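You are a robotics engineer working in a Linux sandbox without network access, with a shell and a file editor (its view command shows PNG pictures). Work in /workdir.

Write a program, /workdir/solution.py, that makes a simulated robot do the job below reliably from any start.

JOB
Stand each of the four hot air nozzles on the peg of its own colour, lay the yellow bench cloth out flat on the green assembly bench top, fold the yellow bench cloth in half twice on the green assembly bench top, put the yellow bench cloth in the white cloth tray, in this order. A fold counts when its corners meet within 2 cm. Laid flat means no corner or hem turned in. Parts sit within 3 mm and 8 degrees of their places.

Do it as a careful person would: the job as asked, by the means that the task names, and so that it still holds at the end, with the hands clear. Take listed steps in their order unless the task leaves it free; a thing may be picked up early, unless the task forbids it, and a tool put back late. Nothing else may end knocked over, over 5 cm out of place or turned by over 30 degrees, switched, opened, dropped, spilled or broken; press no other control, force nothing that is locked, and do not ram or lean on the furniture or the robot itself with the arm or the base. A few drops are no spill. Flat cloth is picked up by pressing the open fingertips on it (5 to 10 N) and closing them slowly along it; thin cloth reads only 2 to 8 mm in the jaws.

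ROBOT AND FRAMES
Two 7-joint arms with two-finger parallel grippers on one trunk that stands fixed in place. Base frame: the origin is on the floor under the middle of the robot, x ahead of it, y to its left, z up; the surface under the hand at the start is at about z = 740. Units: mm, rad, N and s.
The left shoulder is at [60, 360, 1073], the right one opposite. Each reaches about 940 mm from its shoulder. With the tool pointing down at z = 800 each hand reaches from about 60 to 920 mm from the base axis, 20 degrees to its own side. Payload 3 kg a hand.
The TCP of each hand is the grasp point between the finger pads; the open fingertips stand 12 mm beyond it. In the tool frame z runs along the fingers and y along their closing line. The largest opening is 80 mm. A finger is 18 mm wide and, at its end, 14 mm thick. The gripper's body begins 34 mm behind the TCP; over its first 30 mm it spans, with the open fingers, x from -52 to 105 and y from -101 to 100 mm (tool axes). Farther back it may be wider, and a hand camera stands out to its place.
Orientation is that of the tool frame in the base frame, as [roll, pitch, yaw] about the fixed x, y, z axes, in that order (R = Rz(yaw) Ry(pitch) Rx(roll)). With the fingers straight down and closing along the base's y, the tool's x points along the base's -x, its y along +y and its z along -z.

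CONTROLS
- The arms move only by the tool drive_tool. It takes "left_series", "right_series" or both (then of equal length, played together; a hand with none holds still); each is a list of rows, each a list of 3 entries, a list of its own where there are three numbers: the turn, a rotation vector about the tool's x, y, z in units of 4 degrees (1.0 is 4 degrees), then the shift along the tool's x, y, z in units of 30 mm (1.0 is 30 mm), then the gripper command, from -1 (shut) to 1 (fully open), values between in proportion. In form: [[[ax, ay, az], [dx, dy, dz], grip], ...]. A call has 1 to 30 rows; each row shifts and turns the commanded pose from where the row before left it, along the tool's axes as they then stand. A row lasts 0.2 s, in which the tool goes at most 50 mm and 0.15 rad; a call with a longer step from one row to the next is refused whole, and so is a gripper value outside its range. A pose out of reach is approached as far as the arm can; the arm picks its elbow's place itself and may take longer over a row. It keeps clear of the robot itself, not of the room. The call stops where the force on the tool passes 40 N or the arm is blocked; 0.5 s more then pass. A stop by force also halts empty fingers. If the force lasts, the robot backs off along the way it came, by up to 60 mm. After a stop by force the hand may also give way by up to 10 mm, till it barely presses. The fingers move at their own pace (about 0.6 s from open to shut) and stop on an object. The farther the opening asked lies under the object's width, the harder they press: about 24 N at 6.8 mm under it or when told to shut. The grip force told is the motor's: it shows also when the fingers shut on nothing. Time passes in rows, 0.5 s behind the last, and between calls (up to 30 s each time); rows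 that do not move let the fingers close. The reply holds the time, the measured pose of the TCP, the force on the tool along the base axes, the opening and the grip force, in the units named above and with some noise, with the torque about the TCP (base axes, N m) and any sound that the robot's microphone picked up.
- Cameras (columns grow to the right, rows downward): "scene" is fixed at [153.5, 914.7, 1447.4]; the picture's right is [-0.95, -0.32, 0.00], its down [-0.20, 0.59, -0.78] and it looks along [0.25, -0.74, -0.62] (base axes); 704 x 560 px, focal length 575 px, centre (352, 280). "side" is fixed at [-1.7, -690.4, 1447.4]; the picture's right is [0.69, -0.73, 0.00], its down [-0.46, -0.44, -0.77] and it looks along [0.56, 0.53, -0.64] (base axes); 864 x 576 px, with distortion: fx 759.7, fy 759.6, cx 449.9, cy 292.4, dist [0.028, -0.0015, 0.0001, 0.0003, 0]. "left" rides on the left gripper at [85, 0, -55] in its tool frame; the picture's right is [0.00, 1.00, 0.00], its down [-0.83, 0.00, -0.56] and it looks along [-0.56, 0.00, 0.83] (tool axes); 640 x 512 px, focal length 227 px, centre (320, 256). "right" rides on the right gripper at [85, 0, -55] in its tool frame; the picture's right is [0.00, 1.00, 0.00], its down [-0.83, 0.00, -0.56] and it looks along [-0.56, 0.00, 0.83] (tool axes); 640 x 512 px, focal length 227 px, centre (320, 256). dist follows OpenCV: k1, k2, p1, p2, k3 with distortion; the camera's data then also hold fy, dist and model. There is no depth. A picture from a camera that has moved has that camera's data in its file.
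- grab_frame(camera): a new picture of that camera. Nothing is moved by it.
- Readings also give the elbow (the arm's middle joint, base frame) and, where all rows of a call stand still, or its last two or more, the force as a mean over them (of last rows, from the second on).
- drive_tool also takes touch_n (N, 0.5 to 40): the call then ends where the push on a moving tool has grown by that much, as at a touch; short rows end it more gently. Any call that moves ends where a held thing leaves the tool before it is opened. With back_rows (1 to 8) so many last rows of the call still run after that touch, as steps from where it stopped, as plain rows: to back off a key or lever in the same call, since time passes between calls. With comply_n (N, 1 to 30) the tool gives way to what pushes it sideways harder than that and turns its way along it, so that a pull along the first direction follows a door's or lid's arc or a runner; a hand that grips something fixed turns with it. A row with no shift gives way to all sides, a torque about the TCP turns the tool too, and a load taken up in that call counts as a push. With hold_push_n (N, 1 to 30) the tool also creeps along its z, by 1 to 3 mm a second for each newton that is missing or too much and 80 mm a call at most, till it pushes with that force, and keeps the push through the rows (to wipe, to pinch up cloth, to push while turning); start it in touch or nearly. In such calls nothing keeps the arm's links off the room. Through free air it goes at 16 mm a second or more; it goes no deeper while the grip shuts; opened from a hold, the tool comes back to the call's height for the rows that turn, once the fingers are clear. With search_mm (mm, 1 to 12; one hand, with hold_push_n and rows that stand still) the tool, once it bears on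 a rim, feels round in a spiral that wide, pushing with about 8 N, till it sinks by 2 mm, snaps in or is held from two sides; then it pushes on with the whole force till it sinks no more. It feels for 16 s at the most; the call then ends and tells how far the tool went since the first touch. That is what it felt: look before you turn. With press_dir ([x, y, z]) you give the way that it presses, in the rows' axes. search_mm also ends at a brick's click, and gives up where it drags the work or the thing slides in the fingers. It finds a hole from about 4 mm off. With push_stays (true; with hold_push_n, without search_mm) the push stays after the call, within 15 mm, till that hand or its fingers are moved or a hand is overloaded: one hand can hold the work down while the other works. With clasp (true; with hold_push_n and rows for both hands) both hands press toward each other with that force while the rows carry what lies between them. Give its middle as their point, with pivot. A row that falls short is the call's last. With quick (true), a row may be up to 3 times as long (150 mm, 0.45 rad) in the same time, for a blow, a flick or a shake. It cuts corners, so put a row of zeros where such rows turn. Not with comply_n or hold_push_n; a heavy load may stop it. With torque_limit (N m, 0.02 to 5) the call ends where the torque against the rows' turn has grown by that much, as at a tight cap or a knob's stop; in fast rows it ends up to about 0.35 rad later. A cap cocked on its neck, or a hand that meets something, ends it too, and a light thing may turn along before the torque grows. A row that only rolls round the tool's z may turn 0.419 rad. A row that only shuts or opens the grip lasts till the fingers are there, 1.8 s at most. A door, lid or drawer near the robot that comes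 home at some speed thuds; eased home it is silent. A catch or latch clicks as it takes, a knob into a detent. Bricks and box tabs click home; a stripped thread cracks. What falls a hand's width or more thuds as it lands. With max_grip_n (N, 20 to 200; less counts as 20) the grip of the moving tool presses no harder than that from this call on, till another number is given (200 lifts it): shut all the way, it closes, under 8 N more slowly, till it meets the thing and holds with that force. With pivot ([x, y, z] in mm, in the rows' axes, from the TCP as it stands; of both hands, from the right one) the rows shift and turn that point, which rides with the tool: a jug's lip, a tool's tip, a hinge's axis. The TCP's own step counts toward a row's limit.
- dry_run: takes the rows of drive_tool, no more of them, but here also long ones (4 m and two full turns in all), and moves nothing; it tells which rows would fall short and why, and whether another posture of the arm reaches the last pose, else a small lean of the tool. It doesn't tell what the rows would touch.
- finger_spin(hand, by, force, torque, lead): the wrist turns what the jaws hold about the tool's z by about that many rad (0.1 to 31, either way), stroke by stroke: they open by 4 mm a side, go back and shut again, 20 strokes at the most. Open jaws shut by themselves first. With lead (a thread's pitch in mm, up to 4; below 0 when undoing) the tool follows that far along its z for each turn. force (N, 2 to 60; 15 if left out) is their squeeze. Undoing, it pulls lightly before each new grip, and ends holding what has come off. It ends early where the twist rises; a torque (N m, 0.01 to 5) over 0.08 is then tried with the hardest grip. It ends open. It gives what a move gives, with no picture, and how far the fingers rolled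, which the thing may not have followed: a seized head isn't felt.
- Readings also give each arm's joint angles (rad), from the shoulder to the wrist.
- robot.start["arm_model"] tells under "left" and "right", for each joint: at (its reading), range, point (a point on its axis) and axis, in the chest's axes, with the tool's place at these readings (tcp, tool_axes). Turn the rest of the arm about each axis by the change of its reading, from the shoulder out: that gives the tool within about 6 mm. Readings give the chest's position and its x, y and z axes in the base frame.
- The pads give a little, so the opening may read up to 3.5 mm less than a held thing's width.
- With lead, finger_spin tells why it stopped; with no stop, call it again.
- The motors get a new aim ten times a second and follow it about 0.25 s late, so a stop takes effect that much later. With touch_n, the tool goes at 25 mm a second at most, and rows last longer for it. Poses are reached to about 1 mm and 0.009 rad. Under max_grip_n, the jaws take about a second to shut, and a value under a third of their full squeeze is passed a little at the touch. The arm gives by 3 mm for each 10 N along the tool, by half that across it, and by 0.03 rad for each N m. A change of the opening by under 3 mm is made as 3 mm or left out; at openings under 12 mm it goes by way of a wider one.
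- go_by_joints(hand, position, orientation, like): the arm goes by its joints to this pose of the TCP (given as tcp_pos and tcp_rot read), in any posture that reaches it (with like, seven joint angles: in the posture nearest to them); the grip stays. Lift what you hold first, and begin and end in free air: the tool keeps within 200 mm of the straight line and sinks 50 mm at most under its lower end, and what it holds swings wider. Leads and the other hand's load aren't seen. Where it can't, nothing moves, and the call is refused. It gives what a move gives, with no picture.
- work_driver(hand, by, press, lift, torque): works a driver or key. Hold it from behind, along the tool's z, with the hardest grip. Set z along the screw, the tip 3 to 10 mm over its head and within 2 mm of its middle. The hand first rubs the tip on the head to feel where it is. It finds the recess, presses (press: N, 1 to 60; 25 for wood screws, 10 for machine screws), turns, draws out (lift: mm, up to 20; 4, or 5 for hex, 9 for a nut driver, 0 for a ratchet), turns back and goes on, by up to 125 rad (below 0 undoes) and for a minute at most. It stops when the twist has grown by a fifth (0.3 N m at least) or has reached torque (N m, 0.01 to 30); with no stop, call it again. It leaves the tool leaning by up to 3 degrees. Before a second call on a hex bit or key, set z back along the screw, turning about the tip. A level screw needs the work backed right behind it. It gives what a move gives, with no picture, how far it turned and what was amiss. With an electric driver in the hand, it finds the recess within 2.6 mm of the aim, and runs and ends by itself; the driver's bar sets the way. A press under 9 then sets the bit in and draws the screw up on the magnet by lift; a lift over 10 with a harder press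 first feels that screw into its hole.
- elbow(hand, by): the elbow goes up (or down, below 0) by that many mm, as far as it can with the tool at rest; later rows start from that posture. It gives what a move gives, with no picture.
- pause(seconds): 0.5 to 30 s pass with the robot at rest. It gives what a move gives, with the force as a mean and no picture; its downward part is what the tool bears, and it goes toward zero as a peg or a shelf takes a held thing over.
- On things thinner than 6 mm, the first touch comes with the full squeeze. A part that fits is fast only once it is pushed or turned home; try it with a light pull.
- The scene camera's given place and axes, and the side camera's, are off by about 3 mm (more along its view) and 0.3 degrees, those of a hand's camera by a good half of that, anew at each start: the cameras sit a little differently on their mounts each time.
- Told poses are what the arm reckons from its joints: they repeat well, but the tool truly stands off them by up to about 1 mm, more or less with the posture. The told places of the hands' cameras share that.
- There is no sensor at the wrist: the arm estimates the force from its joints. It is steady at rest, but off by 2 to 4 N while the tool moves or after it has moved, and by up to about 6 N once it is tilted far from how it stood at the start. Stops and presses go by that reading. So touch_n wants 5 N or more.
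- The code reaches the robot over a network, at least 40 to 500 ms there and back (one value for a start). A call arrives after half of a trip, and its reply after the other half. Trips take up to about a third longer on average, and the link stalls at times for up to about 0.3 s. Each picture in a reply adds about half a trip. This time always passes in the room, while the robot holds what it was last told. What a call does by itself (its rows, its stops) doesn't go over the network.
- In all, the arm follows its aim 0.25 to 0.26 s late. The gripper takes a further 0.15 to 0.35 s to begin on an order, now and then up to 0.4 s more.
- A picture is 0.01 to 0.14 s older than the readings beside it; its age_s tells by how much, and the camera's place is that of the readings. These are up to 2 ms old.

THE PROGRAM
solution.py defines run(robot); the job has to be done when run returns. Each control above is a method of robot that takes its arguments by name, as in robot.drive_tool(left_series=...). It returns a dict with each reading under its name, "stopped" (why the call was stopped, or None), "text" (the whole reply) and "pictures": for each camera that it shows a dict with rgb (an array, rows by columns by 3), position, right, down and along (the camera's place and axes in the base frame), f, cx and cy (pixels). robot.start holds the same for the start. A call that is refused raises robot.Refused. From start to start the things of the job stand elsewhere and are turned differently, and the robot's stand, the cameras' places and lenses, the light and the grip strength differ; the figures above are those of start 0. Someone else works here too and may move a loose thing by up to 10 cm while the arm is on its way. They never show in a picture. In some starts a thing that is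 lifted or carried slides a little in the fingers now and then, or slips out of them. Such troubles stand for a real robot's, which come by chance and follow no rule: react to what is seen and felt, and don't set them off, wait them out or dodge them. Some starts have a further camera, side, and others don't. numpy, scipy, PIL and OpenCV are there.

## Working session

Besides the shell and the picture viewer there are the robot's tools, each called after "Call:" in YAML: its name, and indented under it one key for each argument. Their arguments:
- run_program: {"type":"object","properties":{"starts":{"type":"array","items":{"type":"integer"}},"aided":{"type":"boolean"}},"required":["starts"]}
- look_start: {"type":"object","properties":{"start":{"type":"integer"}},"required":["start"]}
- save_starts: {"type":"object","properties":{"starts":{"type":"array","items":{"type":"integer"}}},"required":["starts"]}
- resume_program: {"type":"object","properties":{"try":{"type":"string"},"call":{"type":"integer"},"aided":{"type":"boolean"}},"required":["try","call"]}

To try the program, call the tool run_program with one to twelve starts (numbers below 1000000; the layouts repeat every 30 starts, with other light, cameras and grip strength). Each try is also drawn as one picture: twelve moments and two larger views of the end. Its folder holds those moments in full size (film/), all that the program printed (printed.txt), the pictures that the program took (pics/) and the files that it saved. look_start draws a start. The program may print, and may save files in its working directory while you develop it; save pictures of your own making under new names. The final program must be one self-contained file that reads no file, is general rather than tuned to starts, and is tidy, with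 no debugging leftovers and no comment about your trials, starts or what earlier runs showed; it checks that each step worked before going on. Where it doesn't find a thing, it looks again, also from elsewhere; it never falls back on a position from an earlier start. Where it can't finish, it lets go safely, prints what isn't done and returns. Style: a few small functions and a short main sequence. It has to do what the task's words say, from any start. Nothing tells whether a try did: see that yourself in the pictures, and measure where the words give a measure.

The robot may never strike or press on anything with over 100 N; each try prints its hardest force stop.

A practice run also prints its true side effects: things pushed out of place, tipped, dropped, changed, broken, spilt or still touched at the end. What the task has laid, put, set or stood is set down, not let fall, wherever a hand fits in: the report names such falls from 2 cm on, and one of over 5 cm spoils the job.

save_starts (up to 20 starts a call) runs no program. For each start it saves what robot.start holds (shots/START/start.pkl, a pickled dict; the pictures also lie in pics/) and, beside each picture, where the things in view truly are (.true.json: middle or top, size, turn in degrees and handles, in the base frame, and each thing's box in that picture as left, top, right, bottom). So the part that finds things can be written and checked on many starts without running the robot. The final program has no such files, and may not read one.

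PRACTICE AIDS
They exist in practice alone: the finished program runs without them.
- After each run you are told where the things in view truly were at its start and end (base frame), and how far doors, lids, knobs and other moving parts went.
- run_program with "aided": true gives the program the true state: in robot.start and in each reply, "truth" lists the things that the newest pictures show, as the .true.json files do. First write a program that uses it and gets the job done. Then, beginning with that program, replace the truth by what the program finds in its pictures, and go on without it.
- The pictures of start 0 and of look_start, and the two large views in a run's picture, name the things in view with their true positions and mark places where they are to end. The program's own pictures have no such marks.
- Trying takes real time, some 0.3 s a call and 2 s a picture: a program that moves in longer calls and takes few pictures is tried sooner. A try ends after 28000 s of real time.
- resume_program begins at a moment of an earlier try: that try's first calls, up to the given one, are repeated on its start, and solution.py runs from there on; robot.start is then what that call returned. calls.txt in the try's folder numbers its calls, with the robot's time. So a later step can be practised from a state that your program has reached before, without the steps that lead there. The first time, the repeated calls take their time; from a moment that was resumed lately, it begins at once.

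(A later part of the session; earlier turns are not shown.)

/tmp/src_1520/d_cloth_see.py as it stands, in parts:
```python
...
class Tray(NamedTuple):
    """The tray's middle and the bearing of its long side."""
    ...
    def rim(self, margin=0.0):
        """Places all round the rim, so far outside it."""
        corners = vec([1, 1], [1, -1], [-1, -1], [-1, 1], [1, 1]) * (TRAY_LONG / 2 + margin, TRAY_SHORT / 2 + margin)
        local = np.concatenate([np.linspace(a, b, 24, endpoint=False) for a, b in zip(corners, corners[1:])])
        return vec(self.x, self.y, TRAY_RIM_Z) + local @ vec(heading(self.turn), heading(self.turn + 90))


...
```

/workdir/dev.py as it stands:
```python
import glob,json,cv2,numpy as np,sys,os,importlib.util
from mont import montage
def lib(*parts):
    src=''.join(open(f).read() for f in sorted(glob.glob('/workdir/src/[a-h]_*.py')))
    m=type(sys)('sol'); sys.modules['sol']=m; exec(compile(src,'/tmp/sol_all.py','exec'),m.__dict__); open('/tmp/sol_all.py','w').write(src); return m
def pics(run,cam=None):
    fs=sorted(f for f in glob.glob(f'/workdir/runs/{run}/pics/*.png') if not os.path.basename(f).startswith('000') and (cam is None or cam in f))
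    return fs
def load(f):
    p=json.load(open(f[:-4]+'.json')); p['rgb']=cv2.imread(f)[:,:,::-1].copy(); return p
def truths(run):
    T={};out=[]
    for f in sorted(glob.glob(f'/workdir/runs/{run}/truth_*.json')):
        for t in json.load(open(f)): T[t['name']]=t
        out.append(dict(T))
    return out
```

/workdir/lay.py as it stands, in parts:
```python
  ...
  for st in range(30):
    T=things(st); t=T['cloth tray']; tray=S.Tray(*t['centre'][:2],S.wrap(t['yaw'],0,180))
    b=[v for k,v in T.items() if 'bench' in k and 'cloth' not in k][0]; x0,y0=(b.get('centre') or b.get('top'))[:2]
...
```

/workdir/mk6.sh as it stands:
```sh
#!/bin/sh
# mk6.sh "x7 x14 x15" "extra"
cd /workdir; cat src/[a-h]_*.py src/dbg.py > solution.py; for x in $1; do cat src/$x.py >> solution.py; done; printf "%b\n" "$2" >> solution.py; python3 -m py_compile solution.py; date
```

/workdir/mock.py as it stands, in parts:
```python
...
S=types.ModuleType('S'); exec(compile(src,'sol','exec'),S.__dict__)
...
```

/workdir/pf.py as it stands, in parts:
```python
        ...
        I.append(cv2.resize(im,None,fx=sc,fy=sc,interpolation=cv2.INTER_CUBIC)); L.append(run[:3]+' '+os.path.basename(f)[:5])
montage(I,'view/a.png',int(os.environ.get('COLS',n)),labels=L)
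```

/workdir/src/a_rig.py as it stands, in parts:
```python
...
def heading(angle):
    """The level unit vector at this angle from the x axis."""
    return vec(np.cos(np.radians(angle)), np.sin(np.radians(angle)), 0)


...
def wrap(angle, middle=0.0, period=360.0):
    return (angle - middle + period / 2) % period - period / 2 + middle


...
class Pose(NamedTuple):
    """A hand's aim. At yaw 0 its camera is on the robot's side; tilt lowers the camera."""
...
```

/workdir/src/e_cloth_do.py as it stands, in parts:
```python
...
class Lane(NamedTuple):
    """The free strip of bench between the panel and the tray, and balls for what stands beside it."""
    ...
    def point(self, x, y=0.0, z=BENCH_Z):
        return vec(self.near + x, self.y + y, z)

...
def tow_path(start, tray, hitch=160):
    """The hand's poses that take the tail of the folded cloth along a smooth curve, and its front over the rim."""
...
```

```bash
cd /workdir; cat > tow.py <<'EOF'
from mock import *
import json,cv2
ims=[]
for k in range(30):
    tr={t['name']:t for f in sorted(glob.glob(f'shots/{k}/pics/*.true.json')) for t in (lambda j:j['things'] if isinstance(j,dict) else j)(json.load(open(f)))}
    t=tr['cloth tray']; c=t.get('centre') or t.get('middle'); key=[x for x in t if 'turn' in x or 'yaw' in x][0]
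    tray=S.Tray(c[0],c[1],S.wrap(t[key]+90,0,180)); pn=tr['nozzle panel']; py=(pn.get('centre') or pn.get('middle'))[1]
    y=(py+110+tray.rim()[:,1].min())/2; near=350 if y<-30 else 372; lane=S.Lane(near,y,tray,None)
    start=S.Pose(lane.point(280,15,780),-60); path=list(S.tow_path(start,tray))
    im=np.full((240,200,3),255,np.uint8); P=lambda p:(int((560-p[1])/4),int((950-p[0])/3*0.75+20))
    cv2.polylines(im,[np.array([P(p) for p in tray.rim()])],True,(0,0,0)); cv2.line(im,P((near-15,600)),P((near-15,-300)),(0,150,0))
    for i,q in enumerate([start]+path):
        a=S.heading(q.yaw+90); b=np.cross(S.UP,a); cv2.circle(im,P(q.p),2,(0,0,255) if q.p[2]>800 else (255,0,0),-1)
        if i%3==0: cv2.polylines(im,[np.array([P(q.p+u*a+v*b) for u,v in((10,109),(10,-109),(-145,-109),(-145,109))])],True,(0,180,220))
    cv2.putText(im,f'{k} {tray.turn:.0f}',(2,12),0,.4,(0,0,0)); ims.append(im)
cv2.imwrite('view/a.png',np.vstack([np.hstack(ims[i:i+8]+[ims[0]*0]*(8-len(ims[i:i+8]))) for i in range(0,30,8)]))
EOF
python3 tow.py
```

```text
Traceback (most recent call last):
  File "/workdir/tow.py", line 6, in <module>
    t=tr['cloth tray']; c=t.get('centre') or t.get('middle'); key=[x for x in t if 'turn' in x or 'yaw' in x][0]
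      ~~^^^^^^^^^^^^^^
KeyError: 'cloth tray'
```

```bash
cd /workdir; ls shots/0 shots/0/pics; cat shots/0/*scene*.true.json shots/0/pics/*scene*.true.json 2>/dev/null | head -c 2500
```

```text
shots/0:
pics
start.pkl

shots/0/pics:
000_left.json
000_left.png
000_left.true.json
000_right.json
000_right.png
000_right.true.json
000_scene.json
000_scene.png
000_scene.true.json
000_side.json
000_side.png
000_side.true.json
{"time_s": 0.0, "things": [{"name": "fine nozzle", "centre": [442.0, -249.0, 769.0], "size": [26.0, 26.0, 43.0], "yaw": 41.0, "tilt": 0, "foot_top_z": [748.0, 791.0], "box": [390, 181, 402, 200]}, {"name": "small nozzle", "centre": [515.0, -213.0, 769.0], "size": [26.0, 26.0, 43.0], "yaw": 78.0, "tilt": 0, "foot_top_z": [748.0, 791.0], "box": [357, 183, 368, 203]}, {"name": "medium nozzle", "centre": [390.0, -384.0, 751.0], "size": [26.0, 26.0, 43.0], "yaw": -123.0, "tilt": 108, "foot_top_z": [731.0, 772.0], "box": [421, 164, 437, 181]}, {"name": "wide nozzle", "centre": [469.0, -307.0, 769.0], "size": [26.0, 26.0, 43.0], "yaw": -85.0, "tilt": 0, "foot_top_z": [748.0, 791.0], "box": [386, 167, 397, 187]}, {"name": "yellow bench cloth", "centre": [534.0, 97.0, 766.0], "corners": [[459.0, 161.0, 750.0], [516.0, 14.0, 745.0], [627.0, 75.0, 750.0], [523.0, 235.0, 741.0]], "top_z": 817.0, "own_corners": [[578.0, 140.0, 741.0], [627.0, 75.0, 750.0], [516.0, 14.0, 745.0], [523.0, 235.0, 741.0]], "lies_open": 0.17, "box": [265, 235, 333, 323]}, {"name": "green assembly bench top", "top": [700.0, 60.0, 740.0], "size": [980.0, 670.0], "yaw": -90.0}, {"name": "white cloth tray", "top": [562.0, 409.0, 744.0], "size": [206.0, 276.0], "yaw": 85.0}, {"name": "nozzle rack", "centre": [585.0, -300.0, 760.0], "size": [176.0, 52.0, 24.0], "yaw": -90.0, "tilt": 0, "foot_top_z":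 [748.0, 772.0], "box": [325, 157, 367, 196]}, {"name": "nozzle panel", "centre": [535.0, -300.0, 744.0], "size": [200.0, 190.0, 8.0], "yaw": -90.0, "tilt": 0, "foot_top_z": [740.0, 748.0], "box": [316, 159, 411, 210]}, {"name": "cloth tray", "centre": [562.0, 409.0, 755.0], "size": [215.0, 285.0, 30.0], "yaw": -95.0, "tilt": 0, "foot_top_z": [740.0, 770.0], "box": [95, 311, 320, 469]}]}
```

```bash
cd /workdir; sed -i "s/t=tr\['cloth tray'\]/t=tr.get('cloth tray') or tr['white cloth tray']/; s/c=t.get('centre') or t.get('middle')/c=t.get('centre') or t.get('top')/" tow.py; python3 tow.py
```

```text
(no output)
```

View /workdir/view/a.png

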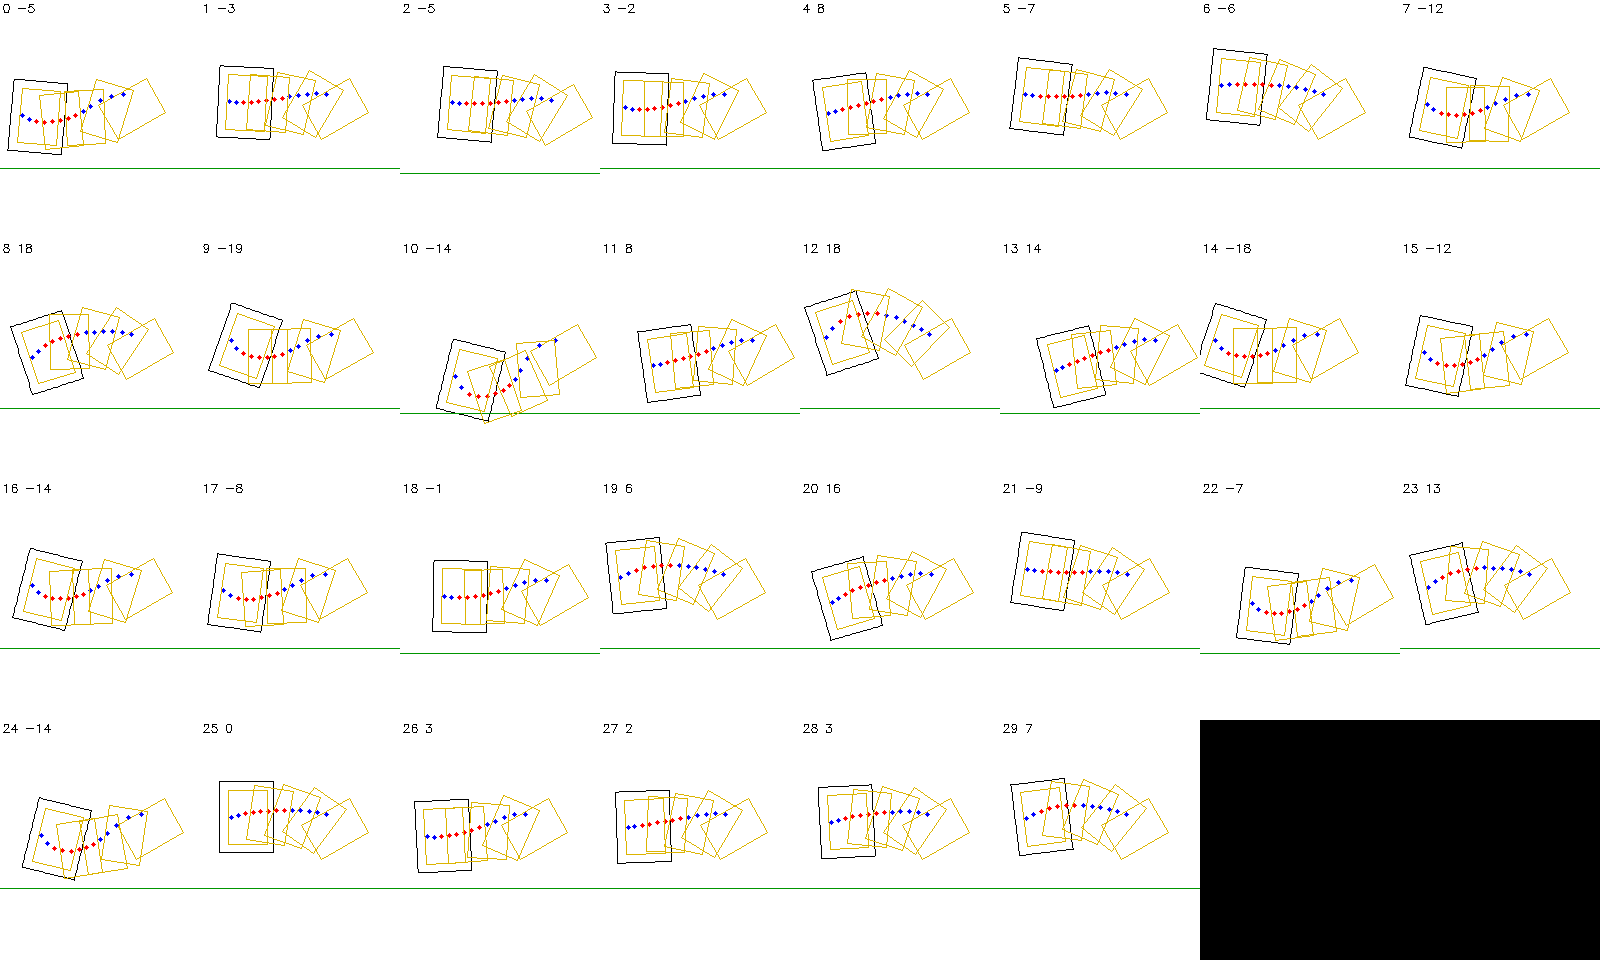

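```bash
cd /workdir; ./mk6.sh "x7 x14" "CAP=800"
```

```text
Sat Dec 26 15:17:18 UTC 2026
```

Call:
run_program:
  starts: [40,42,54,36]
  aided: true

```text
start 40: the program ran to its end; ended at 825 s after 335 calls; force stops 0; side effects: none; picture: runs/111_start40/film.png
truly, at the start (base frame, mm): fine nozzle middle [294.0, -461.0, 752.0], turned 77.0 degrees; small nozzle middle [391.0, -372.0, 769.0], turned -23.0 degrees; medium nozzle middle [292.0, -423.0, 751.0], turned 76.0 degrees; wide nozzle middle [294.0, -312.0, 752.0], turned -87.0 degrees; yellow bench cloth middle [445.0, -10.0, 760.0], its own corners [[499.0, 23.0, 741.0], [549.0, -42.0, 751.0], [413.0, -92.0, 741.0], [452.0, 122.0, 743.0]], 18% lying open; green assembly bench top top [600.0, -40.0, 740.0], turned -90.0 degrees; white cloth tray top [469.0, 277.0, 744.0], turned 76.0 degrees; nozzle rack middle [485.0, -400.0, 760.0], turned -90.0 degrees; nozzle panel middle [435.0, -400.0, 744.0], turned -90.0 degrees; cloth tray middle [469.0, 277.0, 755.0], turned -104.0 degrees
truly, at the end (base frame, mm): fine nozzle middle [489.0, -336.0, 781.0], turned 164.0 degrees; small nozzle middle [488.0, -381.0, 781.0], turned 26.0 degrees; medium nozzle middle [488.0, -425.0, 781.0], turned 114.0 degrees; wide nozzle middle [488.0, -468.0, 781.0], turned 54.0 degrees; yellow bench cloth middle [566.0, -76.0, 742.0], its own corners [[769.0, -223.0, 744.0], [762.0, 58.0, 741.0], [411.0, 71.0, 751.0], [413.0, -222.0, 744.0]], 92% lying open; green assembly bench top top [600.0, -40.0, 740.0], turned -90.0 degrees; white cloth tray top [469.0, 277.0, 744.0], turned 76.0 degrees; nozzle rack middle [484.0, -402.0, 760.0], turned -90.0 degrees; nozzle panel middle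 [435.0, -400.0, 744.0], turned -90.0 degrees; cloth tray middle [469.0, 277.0, 755.0], turned -104.0 degrees
Not done: folding the cloth and putting it in the tray (cap).

start 42: the program ran to its end; ended at 804 s after 336 calls; force stops 0; side effects: none; picture: runs/111_start42/film.png
truly, at the start (base frame, mm): fine nozzle middle [522.0, -399.0, 769.0], turned -161.0 degrees; small nozzle middle [513.0, -159.0, 751.0], turned 156.0 degrees; medium nozzle middle [460.0, -378.0, 769.0], turned -34.0 degrees; wide nozzle middle [453.0, -236.0, 769.0], turned 112.0 degrees; yellow bench cloth middle [602.0, 70.0, 760.0], its own corners [[662.0, 72.0, 741.0], [674.0, -6.0, 759.0], [538.0, 7.0, 742.0], [629.0, 208.0, 742.0]], 21% lying open; green assembly bench top top [700.0, 60.0, 740.0], turned -90.0 degrees; white cloth tray top [658.0, 394.0, 744.0], turned 108.0 degrees; nozzle panel middle [535.0, -300.0, 744.0], turned -90.0 degrees; nozzle rack middle [585.0, -300.0, 760.0], turned -90.0 degrees; cloth tray middle [658.0, 394.0, 755.0], turned -72.0 degrees
truly, at the end (base frame, mm): fine nozzle middle [587.0, -238.0, 781.0], turned -78.0 degrees; small nozzle middle [588.0, -282.0, 781.0], turned -132.0 degrees; medium nozzle middle [588.0, -326.0, 781.0], turned -35.0 degrees; wide nozzle middle [588.0, -370.0, 781.0], turned 112.0 degrees; yellow bench cloth middle [623.0, 24.0, 741.0], its own corners [[419.0, 172.0, 749.0], [414.0, -118.0, 749.0], [826.0, -129.0, 742.0], [835.0, 165.0, 741.0]], 100% lying open; green assembly bench top top [700.0, 60.0, 740.0], turned -90.0 degrees; white cloth tray top [658.0, 394.0, 744.0], turned 108.0 degrees; nozzle panel middle [535.0, -300.0, 744.0], turned -90.0 degrees; nozzle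 rack middle [584.0, -304.0, 760.0], turned -90.0 degrees; cloth tray middle [658.0, 394.0, 755.0], turned -72.0 degrees
Not done: folding the cloth and putting it in the tray (cap).

start 54: the program ran to its end; ended at 818 s after 358 calls; force stops 1, the hardest at 40 N; side effects: none; picture: runs/111_start54/film.png
truly, at the start (base frame, mm): fine nozzle middle [524.0, -399.0, 769.0], turned 139.0 degrees; small nozzle middle [475.0, -496.0, 751.0], turned 61.0 degrees; medium nozzle middle [452.0, -317.0, 769.0], turned -107.0 degrees; wide nozzle middle [402.0, -394.0, 752.0], turned 38.0 degrees; yellow bench cloth middle [515.0, -8.0, 762.0], its own corners [[564.0, 5.0, 741.0], [600.0, -65.0, 751.0], [446.0, -76.0, 741.0], [551.0, 120.0, 741.0]], 18% lying open; green assembly bench top top [700.0, 10.0, 740.0], turned -90.0 degrees; white cloth tray top [554.0, 332.0, 744.0], turned 76.0 degrees; nozzle rack middle [585.0, -350.0, 760.0], turned -90.0 degrees; nozzle panel middle [535.0, -350.0, 744.0], turned -90.0 degrees
truly, at the end (base frame, mm): fine nozzle middle [588.0, -283.0, 781.0], turned -133.0 degrees; small nozzle middle [589.0, -329.0, 781.0], turned -68.0 degrees; medium nozzle middle [589.0, -373.0, 781.0], turned -107.0 degrees; wide nozzle middle [589.0, -417.0, 781.0], turned -105.0 degrees; yellow bench cloth middle [588.0, -27.0, 742.0], its own corners [[794.0, 75.0, 743.0], [794.0, -158.0, 741.0], [381.0, -174.0, 745.0], [385.0, 67.0, 752.0]], 88% lying open; green assembly bench top top [700.0, 10.0, 740.0], turned -90.0 degrees; white cloth tray top [554.0, 332.0, 744.0], turned 76.0 degrees; nozzle panel middle [535.0, -350.0, 744.0], turned -90.0 degrees; nozzle rack middle [585.0, -350.0,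 760.0], turned -90.0 degrees; cloth tray middle [554.0, 332.0, 755.0], turned -104.0 degrees
Not done: folding the cloth and putting it in the tray (cap).

start 36: the program ran to its end; ended at 816 s after 344 calls; force stops 0; side effects: none; picture: runs/111_start36/film.png
truly, at the start (base frame, mm): fine nozzle middle [397.0, -341.0, 752.0], turned 79.0 degrees; small nozzle middle [439.0, -155.0, 751.0], turned 72.0 degrees; medium nozzle middle [525.0, -215.0, 769.0], turned -132.0 degrees; wide nozzle middle [452.0, -241.0, 769.0], turned 94.0 degrees; yellow bench cloth middle [570.0, 92.0, 762.0], its own corners [[611.0, 123.0, 741.0], [664.0, 63.0, 751.0], [518.0, 54.0, 760.0], [556.0, 222.0, 741.0]], 18% lying open; green assembly bench top top [700.0, 60.0, 740.0], turned -90.0 degrees; white cloth tray top [682.0, 413.0, 744.0], turned 84.0 degrees; nozzle rack middle [585.0, -300.0, 760.0], turned -90.0 degrees; nozzle panel middle [535.0, -300.0, 744.0], turned -90.0 degrees; cloth tray middle [682.0, 413.0, 755.0], turned -96.0 degrees
truly, at the end (base frame, mm): fine nozzle middle [589.0, -235.0, 781.0], turned -135.0 degrees; small nozzle middle [589.0, -279.0, 781.0], turned 104.0 degrees; medium nozzle middle [589.0, -322.0, 781.0], turned -42.0 degrees; wide nozzle middle [589.0, -367.0, 781.0], turned 107.0 degrees; yellow bench cloth middle [582.0, 40.0, 745.0], its own corners [[766.0, -115.0, 745.0], [782.0, 164.0, 757.0], [426.0, 162.0, 756.0], [396.0, -51.0, 750.0]], 81% lying open; green assembly bench top top [700.0, 60.0, 740.0], turned -90.0 degrees; white cloth tray top [682.0, 413.0, 744.0], turned 84.0 degrees; nozzle panel middle [535.0, -300.0, 744.0], turned -90.0 degrees; nozzle rack middle [585.0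, -300.0, 760.0], turned -90.0 degrees; cloth tray middle [682.0, 413.0, 755.0], turned -96.0 degrees
Not done: folding the cloth and putting it in the tray (cap).
```

```bash
cd /workdir; python3 cs.py '111_*' | cut -c1-300
```

```text
== 111_start36
 rack_nozzles put_cloth_away lane (372.0,53.2,Tray(679.7,414.6,-5.2))
#165 [190,161,-48] mid [566,108] A22929 0.18 diagonal l2.5 l r1.5 r366 short_hem l2.2 spread:180
#196 [389,301,-4] mid [593,47] A110115 blunt 1/2/3/7 flaw 7/28/40/53 0.88 s:26 s:26
#204 [415,301,-6] mid [583,45] A112950 blunt -5/2/3/7 flaw 9/63/42/25 0.91 s:26 s:26 s:18 s:26 s:26
#219 [425,301,-0.5] mid [549,48] A122547 blunt 1/-1/3/7 flaw 10/31/10/15 L [418,418] W [268,290] []  meet [264,294,408,410,489,500] 0.97 smooth
#224 [426,301,-0.9] mid [576,47] A124270 blunt 6/1/3/3 flaw 4/18/2/7 L [413,414] W [284,296] []  meet [284,298,408,415,503,505] 1.0 r2.2 l2.2 spread:-90
#236 [427,273,-0.4] mid [592,60] A112367 blunt 1/4/-3/1 flaw 31/40/14/8 0.9 s:26 s:26 s:26
#247 [424,303,0.6] mid [592,42] A125208 blunt 3/4/1/0 flaw 3/8/13/8 L [409,419] W [291,294] [0]  meet [292,296,410,417,505,510] 1.0 smooth
#252 [424,302,0.6] mid [622,46] A125365 blunt 2/4/1/1 flaw 2/10/11/4 L [414,418] W [288,295] [0] FLAT meet [290,294,415,415,505,510] 1.0 fold_once r2.5 l2.8
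#264 [303,212,30] mid [553,47] A63732 L [295,300] W [206,209] [1]  meet [7,7,291,294,295,297] 0.51 fold_again r36.0******* SLIP#274[nip<nip<pinch<pinch<fold<fold<fold_again]
#281 [307,218,30] mid [554,45] A62716 L [278,303] W [193,208] []  meet [14,20,260,269,277,285] 0.5 diagonal r2.2** r l35.5******* SLIP#302[nip<nip<pinch<pinch<take_tip<take_tip<take_diagonal<lay_flat]
#309 [187,163,-21] mid [567,82] A22632 0.18 diagonal l2.0 l r2.0 r359 short_hem l2.5 spread:180
#342 [392,294,-5] mid [603,43] A101534 blunt -27/3/1/11 flaw 18/83/48/59 0.81 withdraw
   [1669] #344 t=816.1 driv
== 111_start40
 rack_nozzles lost#134 put_cloth_away lane (350,-75.1,Tray(471.1,277.5,-14.0))
#170 [213,175,-54] mid [446,-2] A23612 0.18 diagonal l2.7 l r2.4 r341 l2.4 l379 short_hem r1.9* spread:180
#214 [392,297,-81] mid [532,-101] A95845 0.74 s:26
#220 [398,299,-83] mid [528,-100] A94656 0.74 diagonal l2.4 l r3.2 r356 short_hem r2.4 spread:180
#252 [394,301,0.2] mid [579,-78] A115310 blunt 0/1/1/4 flaw 5/7/32/35 0.92 s:26 s:26
#262 [422,299,-0.1] mid [564,-77] A123696 blunt 2/5/2/4 flaw 4/13/7/3 L [415,414] W [285,294] [0] FLAT meet [286,293,411,416,504,506] 0.99 fold_once r2.7 l2.4
#273 [304,216,30] mid [533,-80] A63915 L [298,297] W [206,207] [1]  meet [2,12,292,293,296,297] 0.51 fold_again r36.4******* SLIP#283[nip<nip<pinch<pinch<fold<fold<fold_again]
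#290 [306,216,30] mid [535,-81] A62743 L [276,302] W [203,203] []  meet [11,17,270,278,282,290] 0.5 diagonal l2.6 l r1.9 r262 l2.4 l403 short_hem r2.6 spread:180
#333 [394,301,-0.9] mid [579,-77] A115699 blunt 0/1/6/9 flaw 18/3/42/35 0.92 withdraw
   [1795] #335 t=824.6 driv
== 111_start42
 rack_nozzles put_cloth_away lane (375.0,29.4,Tray(657.7,395.1,17.4))
#124 [232,166,80] mid [597,84] A26311 0.21 diagonal l4.5 l r3.8 r390 short_hem l2.4 spread:180
#155 [386,272,-1] mid [594,33] A86638 0.69 s:26
#159 [388,272,-1] mid [590,33] A88429 0.7 r2.8 l2.4****** spread:-90
#177 [387,271,-2] mid [596,34] A95825 0.79 s:26
#183 [385,299,-1] mid [594,18] A107628 blunt -11/4/2/2 flaw 11/18/43/65 0.87 r2.4 l2.8 spread:-180
#195 [388,299,-0.3] mid [603,29] A113700 blunt 1/0/3/2 flaw 6/8/37/37 0.92 s:26 s:26
#203 [420,299,-0.1] mid [587,29] A122403 blunt 5/4/2/2 flaw 5/16/10/8 L [411,409] W [283,293] []  meet [286,292,411,416,502,507] 1.0 smooth
#208 [419,299,0.4] mid [614,27] A123060 blunt 4/3/4/1 flaw 6/10/4/9 L [410,414] W [288,292] [0] FLAT meet [293,294,414,415,507,509] 1.0 fold_once r2.4 l2.4
#220 [302,212,29] mid [554,26] A63003 L [296,296] W [208,203] [1]  meet [3,8,293,295,297,298] 0.51 fold_again r35.0******* SLIP#230[nip<nip<pinch<pinch<fold<fold<fold_again]
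#236 [303,214,31] mid [557,25] A62086 L [287,300] W [196,203] [1]  meet [8,16,271,275,284,289] 0.5 fold_again r35.3******* SLIP#246[nip<nip<pinch<pinch<fold<fold<fold_again]
#252 [303,215,32] mid [557,25] A61883 L [282,300] W [197,204] []  meet [8,19,269,272,284,287] 0.5 diagonal l5.9 l r4.9 r211 larm l2.4**** l352 short_hem l2.4 spread:180
#301 [391,266,1] mid [606,19] A97143 0.79 s:26
#305 [417,267,1] mid [591,20] A104083 blunt 0/6/4/4 flaw 40/72/12/19 0.84 r2.1** l2.8 spread:-90
#319 [419,271,-1] mid [593,35] A110175 blunt 0/2/1/4 flaw 36/36/8/11 0.9 s:26 s:26 s:26
#329 [418,302,-1] mid [594,21] A121768 blunt 0/1/4/4 flaw 11/3/8/18 L [402,412] W [295,289] []  meet [294,294,404,415,502,506] 0.99 smooth
#334 [419,300,-1] mid [623,23] A123163 blunt 0/1/3/4 flaw 6/5/7/8 L [409,412] W [291,293] [0] FLAT meet [290,294,412,416,506,507] 1.0 withdraw
   [1782] #336 t=803.5 driv
== 111_start54
 rack_nozzles lost#68 put_cloth_away lane (373.0,-23.8,Tray(554.5,330.7,-13.6))
#168 [203,152,-82] mid [516,5] A22343 0.18 diagonal l2.0 l r2.2 r363 short_hem SLIP#187[take_short_hem<lay_flat]
#193 [442,207,87] mid [471,-36] A49533 0.39 diagonal l3.4 l r2.4 r321 l1.5 l366 short_hem r2.7 spread:180
#238 [392,299,3] mid [602,-22] A109481 blunt 1/-2/5/3 flaw 8/65/47/41 0.9 s:26 s:26
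#246 [419,299,5] mid [573,-19] A120288 blunt 1/3/5/3 flaw 8/25/25/10 0.98 s:26 s:26
#254 [424,300,1] mid [569,-12] A120727 blunt 1/-3/7/3 flaw 10/9/33/7 0.98 smooth
#259 [418,301,3] mid [594,-10] A122413 blunt -1/0/6/0 flaw 6/6/13/9 L [413,407] W [293,291] [0] FLAT meet [292,295,409,415,503,508] 0.99 fold_once r2.4 l2.2**
#272 [303,210,29] mid [553,-29] A62072 L [294,299] W [201,203] [1]  meet [6,9,291,292,298,300] 0.51 fold_again r36.3******* SLIP#282[nip<nip<pinch<pinch<fold<fold<fold_again]
#288 [303,213,28] mid [554,-29] A61397 L [282,300] W [194,205] []  meet [13,18,267,274,285,292] 0.5 diagonal l2.4 l r2.9 r258 F#311 l2.5 l418 short_hem r2.5 spread:180
#331 [388,285,1] mid [569,-46] A87759 0.71 s:26
#338 [410,289,2] mid [557,-50] A94786 0.76 r2.4 l2.2****** spread:90
#356 [422,271,1] mid [587,-38] A108818 blunt 1/0/6/-1 flaw 40/33/11/11 0.88 withdraw
   [1877] #358 t=818.4 driv
```

```bash
cd /workdir; for s in 36 40 42 54; do echo $s; grep -A13 "STEP fold_again" runs/111_start$s/log.txt | grep -v NOTE | sed 's/ q\[[^]]*\]//g; s/^\[ *[0-9]*\] //' | cut -c1-130 | head -12; done; echo; grep -v pic runs/094_start16/log.txt | sed 's/ q\[[^]]*\]//g; s/^\[ *[0-9]*\] //' | cut -c1-150 | head -8
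```

```text
36
STEP fold_again t=596.0 #264
#265 t=599.9 drive  |l [505.5, 126.8, 779.9] F[0.1, -1.2, -1.0] o35.8 |r [600.2, -32.2, 779.9] F[0.0, -0.2, -0.3] o36.5 
#266 t=601.3 drive  |l [505.3, 127.9, 760.1] F[0.4, -1.7, -0.6] o35.8 |r [599.9, -33.7, 760.0] F[-0.5, -0.3, 0.0] o36.5 
#267 t=605.4 drive  |r [600.8, -33.5, 755.7] F[1.1, -0.4, 8.0] o2.2 
#268 t=607.5 drive  |r [600.8, -33.3, 756.0] F[0.3, -1.0, 2.6] o36.0 
#269 t=610.9 drive  |r [601.2, -33.2, 755.8] F[-0.3, -0.2, 4.4] o2.2 
#270 t=613.1 drive  |r [601.1, -33.0, 756.3] F[0.2, -1.1, -0.1] o36.2 
#271 t=620.5 drive  |r [602.4, -32.8, 755.5] F[0.2, -1.0, 10.1] o3.0 
#272 t=622.7 drive  |r [602.5, -32.7, 756.0] F[0.5, -0.2, 1.7] o35.8 
#273 t=626.8 drive  |r [603.4, -32.3, 755.6] F[0.3, -1.6, 7.0] o2.2 
#274 t=629.0 drive  |r [603.5, -32.3, 756.0] F[-0.7, 0.3, 2.1] o36.0 
SLIPPED nip:959 < nip:1389 < pinch:967 < pinch:1391 < fold:1206 < fold:1386 < fold_again:1219 < put_cloth_away:1257
40
STEP fold_again t=645.6 #273
#274 t=649.2 drive  |l [486.2, 0.2, 780.3] F[1.3, 1.3, 0.2] o36.4 |r [581.0, -162.4, 780.7] F[0.0, 0.8, 0.4] o36.0 
#275 t=650.7 drive  |l [486.0, 0.1, 759.5] F[-0.1, 0.2, 1.3] o36.4 |r [580.1, -164.1, 759.8] F[-0.2, 1.5, 1.6] o36.0 
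#276 t=654.8 drive  |r [581.2, -163.6, 755.4] F[-0.8, 1.6, 6.3] o2.4 
#277 t=661.4 drive  |r [581.2, -163.5, 755.7] F[-0.7, 0.7, 2.2] o36.2 
#278 t=665.0 drive  |r [581.7, -163.4, 755.5] F[1.2, 2.0, 4.2] o2.6 
#279 t=667.1 drive  |r [581.6, -163.2, 756.1] F[0.0, 0.9, 0.1] o36.4 
#280 t=671.3 drive  |r [583.0, -162.8, 755.1] F[-2.1, 0.1, 11.1] o2.6 
#281 t=673.5 drive  |r [583.3, -162.6, 755.6] F[-0.6, 0.5, 1.2] o36.4 
#282 t=677.4 drive  |r [583.9, -162.3, 755.1] F[0.4, 0.6, 6.8] o2.4 
#283 t=684.4 drive  |r [584.0, -162.1, 755.9] F[0.4, 0.6, -0.8] o36.4 
SLIPPED nip:959 < nip:1389 < pinch:967 < pinch:1391 < fold:1206 < fold:1386 < fold_again:1219 < put_cloth_away:1257
42
STEP fold_again t=483.6 #220
#221 t=487.9 drive  |l [508.3, 107.1, 779.7] F[1.0, 0.9, 0.2] o35.3 |r [599.8, -55.5, 780.2] F[-1.3, 0.4, 1.5] o36.4 
#222 t=489.2 drive  |l [508.6, 106.9, 759.6] F[1.4, 0.5, 2.2] o35.3 |r [599.7, -55.3, 760.4] F[-0.3, 1.4, 3.8] o36.4 
#223 t=492.8 drive  |r [600.4, -55.3, 755.0] F[-1.4, 0.4, 6.9] o0.0 
#224 t=494.9 drive  |r [600.4, -55.3, 755.4] F[0.4, 2.0, 4.6] o35.7 
#225 t=497.8 drive  |r [600.6, -55.1, 755.3] F[-0.1, 1.4, 5.2] o2.4 
#226 t=499.5 drive  |r [600.7, -55.0, 755.4] F[0.2, 1.8, 4.9] o36.0 
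#227 t=506.9 drive  |r [601.2, -54.4, 754.9] F[-0.6, 0.9, 10.3] o2.8 
#228 t=509.0 drive  |r [601.3, -54.5, 755.3] F[-0.8, 1.2, 5.1] o35.3 
#229 t=513.1 drive  |r [601.6, -54.2, 755.1] F[-1.4, 0.7, 7.2] o2.4 
#230 t=514.7 drive  |r [601.6, -54.2, 755.2] F[-1.1, 0.4, 6.8] o35.0 
SLIPPED nip:959 < nip:1389 < pinch:967 < pinch:1391 < fold:1206 < fold:1386 < fold_again:1219 < put_cloth_away:1257
54
STEP fold_again t=573.4 #272
#273 t=577.6 drive  |l [506.7, 49.4, 781.0] F[0.0, 1.5, -0.2] o35.7 |r [599.3, -108.3, 780.9] F[0.8, 0.6, -0.9] o36.0 
#274 t=579.0 drive  |l [507.1, 48.8, 760.6] F[-0.5, 0.9, 0.9] o35.7 |r [600.5, -108.6, 759.7] F[-0.1, 0.6, -1.6] o36.0 
#275 t=582.6 drive  |r [601.0, -108.4, 754.8] F[-0.2, 0.7, 6.8] o2.2 
#276 t=584.7 drive  |r [601.2, -108.3, 755.2] F[0.8, 0.6, 1.2] o36.1 
#277 t=588.5 drive  |r [601.3, -108.0, 754.8] F[0.2, 2.2, 4.7] o2.2 
#278 t=595.4 drive  |r [601.3, -107.8, 756.0] F[-0.8, 1.5, -0.3] o36.3 
#279 t=599.4 drive  |r [602.9, -107.1, 754.9] F[-0.2, 0.2, 8.4] o2.2 
#280 t=601.5 drive  |r [603.3, -106.9, 755.3] F[0.4, 1.2, 1.1] o36.0 
#281 t=605.9 drive  |r [603.4, -106.7, 754.9] F[-0.1, -0.2, 6.6] o2.4 
#282 t=608.4 drive  |r [603.4, -106.9, 755.9] F[0.8, 0.3, -0.3] o36.3 
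SLIPPED nip:959 < nip:1389 < pinch:967 < pinch:1391 < fold:1206 < fold:1386 < fold_again:1219 < put_cloth_away:1257

#1 t=152.0 drive  |l [509.8, 97.7, 779.7] F[0.1, -0.5, -0.9] o35.6 |r [601.0, -63.8, 779.4] F[-0.3, 1.2, 0.8] o35.6 
#2 t=153.4 drive  |l [509.5, 98.1, 759.4] F[0.0, -2.0, 0.7] o35.6 |r [602.5, -63.5, 759.8] F[-1.3, 1.6, 1.5] o35.6 
#3 t=156.4 drive  |r [603.6, -63.3, 755.9] F[-0.7, -0.3, 5.9] o3.6 
#4 t=159.7 drive  |l [511.1, 97.5, 754.3] F[1.1, -0.5, 6.5] o4.3 
#5 t=160.9 drive  |l [510.0, 98.2, 775.5] F[0.1, -0.1, -0.1] o4.3 |r [602.5, -64.1, 777.2] F[-1.2, 0.5, -1.0] o3.6 
#6 t=162.7 drive  |l [509.1, 100.7, 932.1] F[0.8, -1.5, -1.2] o4.3 |r [604.0, -64.9, 931.2] F[-2.5, 2.1, -2.3] o3.6 
#7 t=166.9 drive  |l [606.2, 117.2, 765.3] F[1.0, -2.0, -2.9] o4.6 |r [702.1, -47.4, 765.4] F[-2.7, 0.8, 1.6] o4.0 
#8 t=169.8 drive  |l [613.7, 121.8, 864.9] F[0.9, -1.2, -1.6] o40.6 |r [708.8, -43.4, 864.4] F[-0.9, -0.5, 0.9] o39.9 
```

```bash
cd /workdir; cat src/x29.py; for d in runs/089* runs/090* runs/091*; do echo $d; cut -c1-200 $d/printed.txt; done; for s in 36 40 42 54; do grep -B4 "STEP fold_again" runs/111_start$s/log.txt | grep pic | head -1| cut -c1-200; done;  grep -B4 "STEP fold_again" runs/088_start16/log.txt | grep pic | head -1
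```

```text
AMONG=(16,)
def rel(tag,patch):
    c=np.array(SPY.truth['yellow bench cloth']['own_corners']); a=heading(wrap(patch.box.turn+90,45,180)); b=np.cross(UP,a)
    print(tag,np.round(patch.box),str(((c-at_height(c.mean(0),740))@np.array([a,b,UP]).T).round().astype(int).tolist()).replace(', ',','),meet())
def finish(rig,lane,t,span=None):
    s=lambda tag:snap(rig,tag,t,hand_line(rig)[0])
    middle, span0, turn = hand_line(rig); span=span or span0+3
    places = landing(lane.point(280, 15, 765), heading(30), 150, 50)
    carry_line(rig, span, [at_height(middle, places[0][2])], turn, 30); s('hung')
    carry_line(rig, span, places, 30, 30)
    release(rig, HANDS, 8 * heading(30)); patch=find_cloth(rig,lane); rel('fold2',patch); return patch
def ridge(rig,lane,patch,first=815,jaw=38,inset=30,push=12,lin=10,fwd=14):
    l=middle_grips(patch,lin,0,jaw=38,push=12)['left']; r=middle_grips(patch,inset,0,jaw=jaw,push=push)['right']
    t=bearing(l.pose.p-r.pose.p)-90; m=(l.pose.p+r.pose.p)/2; span=length(l.pose.p-r.pose.p)
    s=lambda tag:snap(rig,tag,t,m)
    rig.move({'left':[l.pose.at_height(850)],'right':[r.pose.at_height(850).moved(-30*heading(t+90))]})
    pinch(rig,{'left':l}); rig.go('left',rig.aim['left'].at_height(first,step=12,tilt=12).moved(-fwd*heading(t+90)))
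    rig.go('right',r.pose.at_height(770)); s('open')
    pinch(rig,{'right':r}); s('got')
    rig.go('right',rig.aim['right'].at_height(first,step=15))
    return finish(rig,lane,t,span-2)
def side(rig,lane,patch,depth=34,roll=1.5,push=14):
    l=middle_grips(patch,10,0,jaw=38,push=12)['left']; e=middle_grips(patch,0,0)['right'].pose.p; way=unit(l.pose.p-e)
    t=bearing(way)-90; r=edge_grip(e,way,depth,t); r=r._replace(pose=r.pose.but(roll=np.sign(r.pose.roll)*roll),push=push); l=l._replace(pose=l.pose.but(tilt=12))
    s=lambda tag:snap(rig,tag,t,hand_line(rig)[0])
    rig.move({'right':[r.pose.at_height(850)]}); hover(rig,{'right':r.pose}); rig.go('right',r.pose.at_height(760,step=8)); s('open')
    pinch(rig,{'right':r}); s('got')
    rig.go('right',rig.aim['right'].at_height(810,step=12)); s('up')
def experiment(rig,lane,patch):
    f,v=V[variant()]; print(f.__name__,v); f(rig,lane,patch,**v)
def peel(rig,lane,patch,back=15,first=12,second=0,rise=5,lin=12,push=7):
    G=middle_grips(patch,first,0); l=middle_grips(patch,lin,0,jaw=38)['left']; r=G['right']; way=unit(l.pose.p-r.pose.p); t=bearing(way)-90; m=(l.pose.p+r.pose.p)/2
    s=lambda tag:snap(rig,tag,t,m)
    hover(rig,{'left':l.pose,'right':r.pose})
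    rig.go('right',r.pose.at_height(760,step=8),touch_n=12)
    rig.go('right',*[rig.aim['right']]*5,*[rig.aim['right'].but(jaw=0)]*3,hold_push_n=7)
    p=r.pose.at_height(754+rise,jaw=0,step=5)
    rig.go('right',p,p.moved(back*way),p.moved(back*way,jaw=36),p.moved(back*way,jaw=36),p.moved((second-first)*way,jaw=36),p.moved((second-first)*way,jaw=36)); s('peeled')
    grips={'left':l,'right':r._replace(pose=r.pose.moved((second-first)*way),slide=0*way)}
    rig.move({hand: [grip.pose.at_height(760, step=8)] for hand, grip in grips.items()}, touch_n=12)
    rig.move({hand: [rig.aim[hand]] * 5 + [rig.aim[hand].moved(share * grip.slide, jaw=0) for share in (0.5, 1, 1)] for hand, grip in grips.items()}, hold_push_n=push)
    rig.move({hand: [rig.aim[hand].moved(25 * UP, step=13,jaw=0)] for hand in grips}); rig.aim |= {hand: rig.measured(hand) for hand in grips}; s('got')
    return finish(rig,lane,t)
def knead(rig,lane,patch,inset=12,push=7,jaw=36,n=3,ahead=0):
    r=middle_grips(patch,inset,ahead,jaw=jaw)['right']; l=middle_grips(patch,12,0)['left']; way=unit(l.pose.p-r.pose.p); t=bearing(way)-90; m=(l.pose.p+r.pose.p)/2
    s=lambda tag:snap(rig,tag,t,m)
    hover(rig,{'right':r.pose}); rig.go('right',r.pose.at_height(760,step=8),touch_n=12)
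    for k in range(n):
        rig.go('right',*[rig.aim['right']]*4,*[rig.aim['right'].but(jaw=0)]*2,hold_push_n=push); rig.go('right',*[rig.aim['right']]*2); s('shut')
        if k<n-1: rig.go('right',*[rig.aim['right'].but(jaw=jaw)]*3); s('open')
    rig.go('right',rig.aim['right'].moved(25*UP,step=13)); s('up')
runs/089_start16
ridge {}
open [[147,-90,1],[-146,-86,1],[-145,-90,2],[148,-91,3]] 4.0 37.6
got [[133,-93,1],[-134,-87,1],[-122,-96,2],[129,-95,2]] 4.0 3.0
hung [[7,-102,47],[-11,-91,39],[-13,-111,54],[35,-109,57]] 4.0 3.0
fold2 [217. 156. -62.] [[1,-7,3],[-11,2,1],[-12,-2,2],[22,7,1]] meet [4, 13, 14, 25, 33, 35]
runs/090_start16
ridge {'first': 835, 'fwd': 22, 'inset': 22}
open [[143,-81,1],[-145,-72,1],[-145,-74,2],[144,-82,3]] 3.6 37.6
got [[129,-84,1],[-134,-75,1],[-128,-80,2],[108,-90,2]] 3.6 4.0
hung [[15,-101,48],[-11,-82,53],[-18,-93,50],[27,-110,79]] 3.6 3.6
fold2 [212. 158. -63.] [[-9,-6,1],[-12,-1,1],[-12,-2,2],[33,9,1]] meet [1, 5, 5, 45, 46, 47]
runs/091_start16
side {}
open [[136,-45,1],[-161,-39,1],[-161,-44,2],[136,-47,3]] 79.9 43.9
got [[121,-60,3],[-149,-55,1],[-140,-61,1],[124,-63,5]] 79.9 3.0
up [[104,-67,1],[-135,-60,1],[-111,-67,1],[105,-69,2]] 79.9 3.0
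[1023] #264 pic left cloth [[473, -112, 741], [727, 36, 746], [732, 34, 751], [478, -115, 745]] 0.51
[1226] #273 pic left cloth [[711, -93, 742], [456, -237, 752], [451, -237, 741], [709, -92, 741]] 0.51
[ 943] #220 pic left cloth [[477, -134, 747], [731, 13, 751], [734, 14, 744], [475, -133, 745]] 0.51
[1158] #272 pic left cloth [[734, -44, 741], [479, -187, 741], [470, -186, 741], [730, -40, 741]] 0.51
[ 403] #61 pic left cloth [[733, 7, 741], [473, -136, 741], [476, -140, 742], [735, 5, 743]] 0.51
```

```bash
cd /workdir; for i in 15 16 17 18 19 20 22 23 24 25 26 27 28; do echo "== x$i: $(grep -o '^def [a-z_0-9]*([^)]*)' src/x$i.py 2>/dev/null | tr '\n' ';' | cut -c1-300)"; done; for d in runs/07[0-9]* runs/08[0-7]*; do echo "$(basename $d): $(tr '\n' '|' < $d/printed.txt | sed 's/\[\[[^|]*\]\]//g' | cut -c1-260)"; done
```

```text
== x15: def run(robot);
== x16: def zs(tag);def run(robot);
== x17: def frame(l,r);def run(robot);
== x18: def frame(l,r);def pinch(rig,grips);def release(rig,hands,shift=np.zeros(3);
== x19: def pinch(rig, grips);def show(rig,lane);def run(robot);
== x20: def cs(rig,hand='left');def run(robot);
== x22: def pinch(rig, grips);
== x23: def wipe(rig, hand, pin, start, end, jaw=0);def wipe_corner(rig,patch,corner);def spread(rig, lane, direction, span);def experiment(rig,lane,patch);
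== x24: def plough(rig, strokes);def experiment(rig,lane,patch);
== x25: def dab(rig,hand,place,o,rows,back=0);def experiment(rig,lane,patch);
== x26: def experiment(rig,lane,patch);
== x27: def pinch2(rig,grips,stop,rise,rows,snapper);def fold2(rig,lane,patch,ahead=0,jaw=80,push=20,inset=8,z=790,x=290,way=W,drag=50,stop=18,rise=7,rows=6);def experiment(rig,lane,patch);def rel(tag,patch);def stow_b(rig,lane,patch,off=0,drag=15,depth=34);def stow_c(rig,lane,patch,drag=10,depth=34);def ex
== x28: def film(rig,lane,patch,ahead=0,inset=4,jaw=80,push=20,stops=(52,27,0);def experiment(rig,lane,patch);
070_start22: {'stop': 18, 'rise': 7}|gathered  16.5 16.3|[np.float64(754.3), np.float64(755.5)]|[np.float64(760.1), np.float64(761.8)]|pinched  3.2 4.6|hung  3.2 4.6|laid  3.2 4.6|free  80.0 80.0|meet [8, 11, 12, 16, 20, 24]|[221. 157. -57.] 33178 meet [8, 11, 12, 16, 20, 
071_start22: {'z': 762, 'way': ((15, 25, 0, 12), (51, 25, 80, 10), (51, 25, 80, 10), (115, 25, 80, 12), (115, 100, 80, 30)), 'ahead': -3, 'x': 270}|hung  2.9 4.6|laid  2.9 4.6|free  80.0 79.7|meet [3, 12, 13, 14, 19, 20]|
072_start22: {'z': 790, 'ahead': -7}|hung  3.4 4.5|laid  3.4 4.5|free  80.0 80.0|meet [10, 11, 13, 15, 18, 22]|
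073_start22: {'ahead': 0} stow_b {}|hung  2.9 4.5|laid  2.9 4.6|free  80.0 80.0|meet [3, 5, 7, 11, 12, 13]|fold2 [218. 154. -58.]  meet [3, 5, 7, 11, 12, 13]|hung  4.2 80.0|tray [220. 155.   0.]  meet [2, 9, 10, 16, 16, 20]|
074_start22: {'ahead': 2, 'inset': 13} stow_c {}|hung  3.4 3.7|laid  3.8 3.8|free  80.0 79.5|meet [6, 9, 14, 37, 39, 44]|fold2 [215. 176. -60.]  meet [6, 9, 14, 37, 39, 44]|hung  2.2 79.5|tray [310. 175.  60.]  meet [43, 51, 186, 196, 215, 232]|
075_start22: {'ahead': 0, 'inset': 3} stow_b {'off': -28}|hung  2.6 4.2|laid  2.6 4.5|free  80.0 79.7|meet [8, 8, 12, 13, 15, 21]|fold2 [217. 156. -60.]  meet [8, 8, 12, 13, 15, 21]|hung  1.9 79.7|tray [272. 210. -26.]  meet [5, 14, 104, 104, 117, 117]|
076_start22: {'ahead': 0.5, 'inset': 3, 'stop': 12, 'rise': 6} stow_b {'off': -10, 'drag': 25}|hung  2.6 4.3|laid  2.7 4.5|free  80.0 80.0|meet [3, 11, 12, 12, 14, 16]|fold2 [218. 156. -59.]  meet [3, 11, 12, 12, 14, 16]|hung  1.9 80.0|tray [292. 174.  17.]  meet [13, 17, 
077_start22: {'ahead': 2, 'inset': 5} stow_b {'off': 0, 'depth': 42}|hung  2.9 3.5|laid  3.4 3.7|free  80.0 80.0|meet [9, 10, 19, 38, 42, 50]|fold2 [217. 178. -62.]  meet [9, 10, 19, 38, 42, 50]|o 2.2|hung  2.2 80.0|tray [250. 220. -14.]  meet [10, 36, 133, 136, 168, 170]|
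078_start22: {'ahead': 1, 'inset': 6, 'push': 14, 'rise': 6} stow_b {'off': 20, 'depth': 42}|hung  2.9 3.5|laid  3.0 3.5|free  80.0 80.0|meet [6, 13, 17, 40, 45, 54]|fold2 [215. 178. -66.]  meet [6, 13, 17, 40, 45, 54]|o 2.2|hung  2.2 80.0|tray [265. 214.  -1.]  meet [45, 
079_start22: {'ahead': 2, 'inset': 6, 'stop': 27, 'rise': 8} stow_b {'off': 10, 'depth': 42}|hung  2.9 3.2|laid  2.9 3.4|free  80.0 80.0|meet [7, 29, 104, 106, 128, 130]|fold2 [232. 201. -62.]  meet [7, 29, 104, 106, 128, 130]|o 3.5|hung  3.5 80.0|tray [218. 193.  -9.]  me
080_start22: {'ahead': -2, 'inset': 6, 'stop': 27, 'rise': 8} stow_b {'off': 25, 'depth': 38}|hung  2.9 4.0|laid  3.2 4.0|free  80.0 79.8|meet [3, 9, 12, 15, 20, 20]|fold2 [221. 155. -62.]  meet [3, 9, 12, 15, 20, 20]|o 5.0|hung  5.0 79.8|tray [218. 159.  -4.]  meet [3, 14
081_start22: {'inset': 4}|open  80.0 80.0|gather  51.7 51.0|gather  25.0 25.0|risen  26.9 26.7|shut  2.9 3.4|up  2.9 3.4|up  2.9 3.4|up  2.9 3.4|
082_start22: {'ahead': -2, 'inset': 4}|open  80.0 80.0|gather  51.5 52.3|gather  25.0 25.9|risen  26.7 25.9|shut  2.9 4.0|up  2.9 4.0|up  2.9 4.0|up  2.9 4.0|
083_start22: {'jaw': 42, 'stops': (30, 18, 8, 0)}|gather  28.6 29.0|gather  18.1 18.2|gather  8.2 8.6|gather  2.9 2.2|up  2.9 2.2|up  2.9 2.2|
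084_start22: {'jaw': 60, 'stops': (40, 20, 0), 'first': 810}||    try: _pi(rig,grips)|         ~~~^^^^^^^^^^^|  File "solution.py", line 953, in pinch|    hover(rig, {hand: grip.pose for hand, grip in grips.items()})|    ~~~~~^^^^^^^^^^^^^^^^^^^^^^^^^^^^^^^^^^^^^^^^^^^^^^^
085_start22: {'jaw': 60, 'stops': (40, 20, 0), 'first': 815}|open  3.8 59.0|gather  3.8 39.7|gather  3.8 19.0|gather  3.8 0.0|up  3.8 0.0|up  3.8 0.0|
086_start22: {'jaw': 60, 'stops': (40, 20, 0), 'first': 815, 'inset': 26, 'push': 14}|open  4.2 59.0|gather  4.2 40.2|gather  4.2 18.6|gather  4.2 4.8|up  4.2 3.7|up  4.2 3.7|
087_start22: {'jaw': 76, 'stops': (50, 25, 0), 'first': 795, 'inset': 18, 'push': 14}|open  3.0 77.0|gather  3.0 48.5|gather  3.0 23.7|gather  3.0 6.7|up  3.0 6.1|up  3.0 6.1|
```

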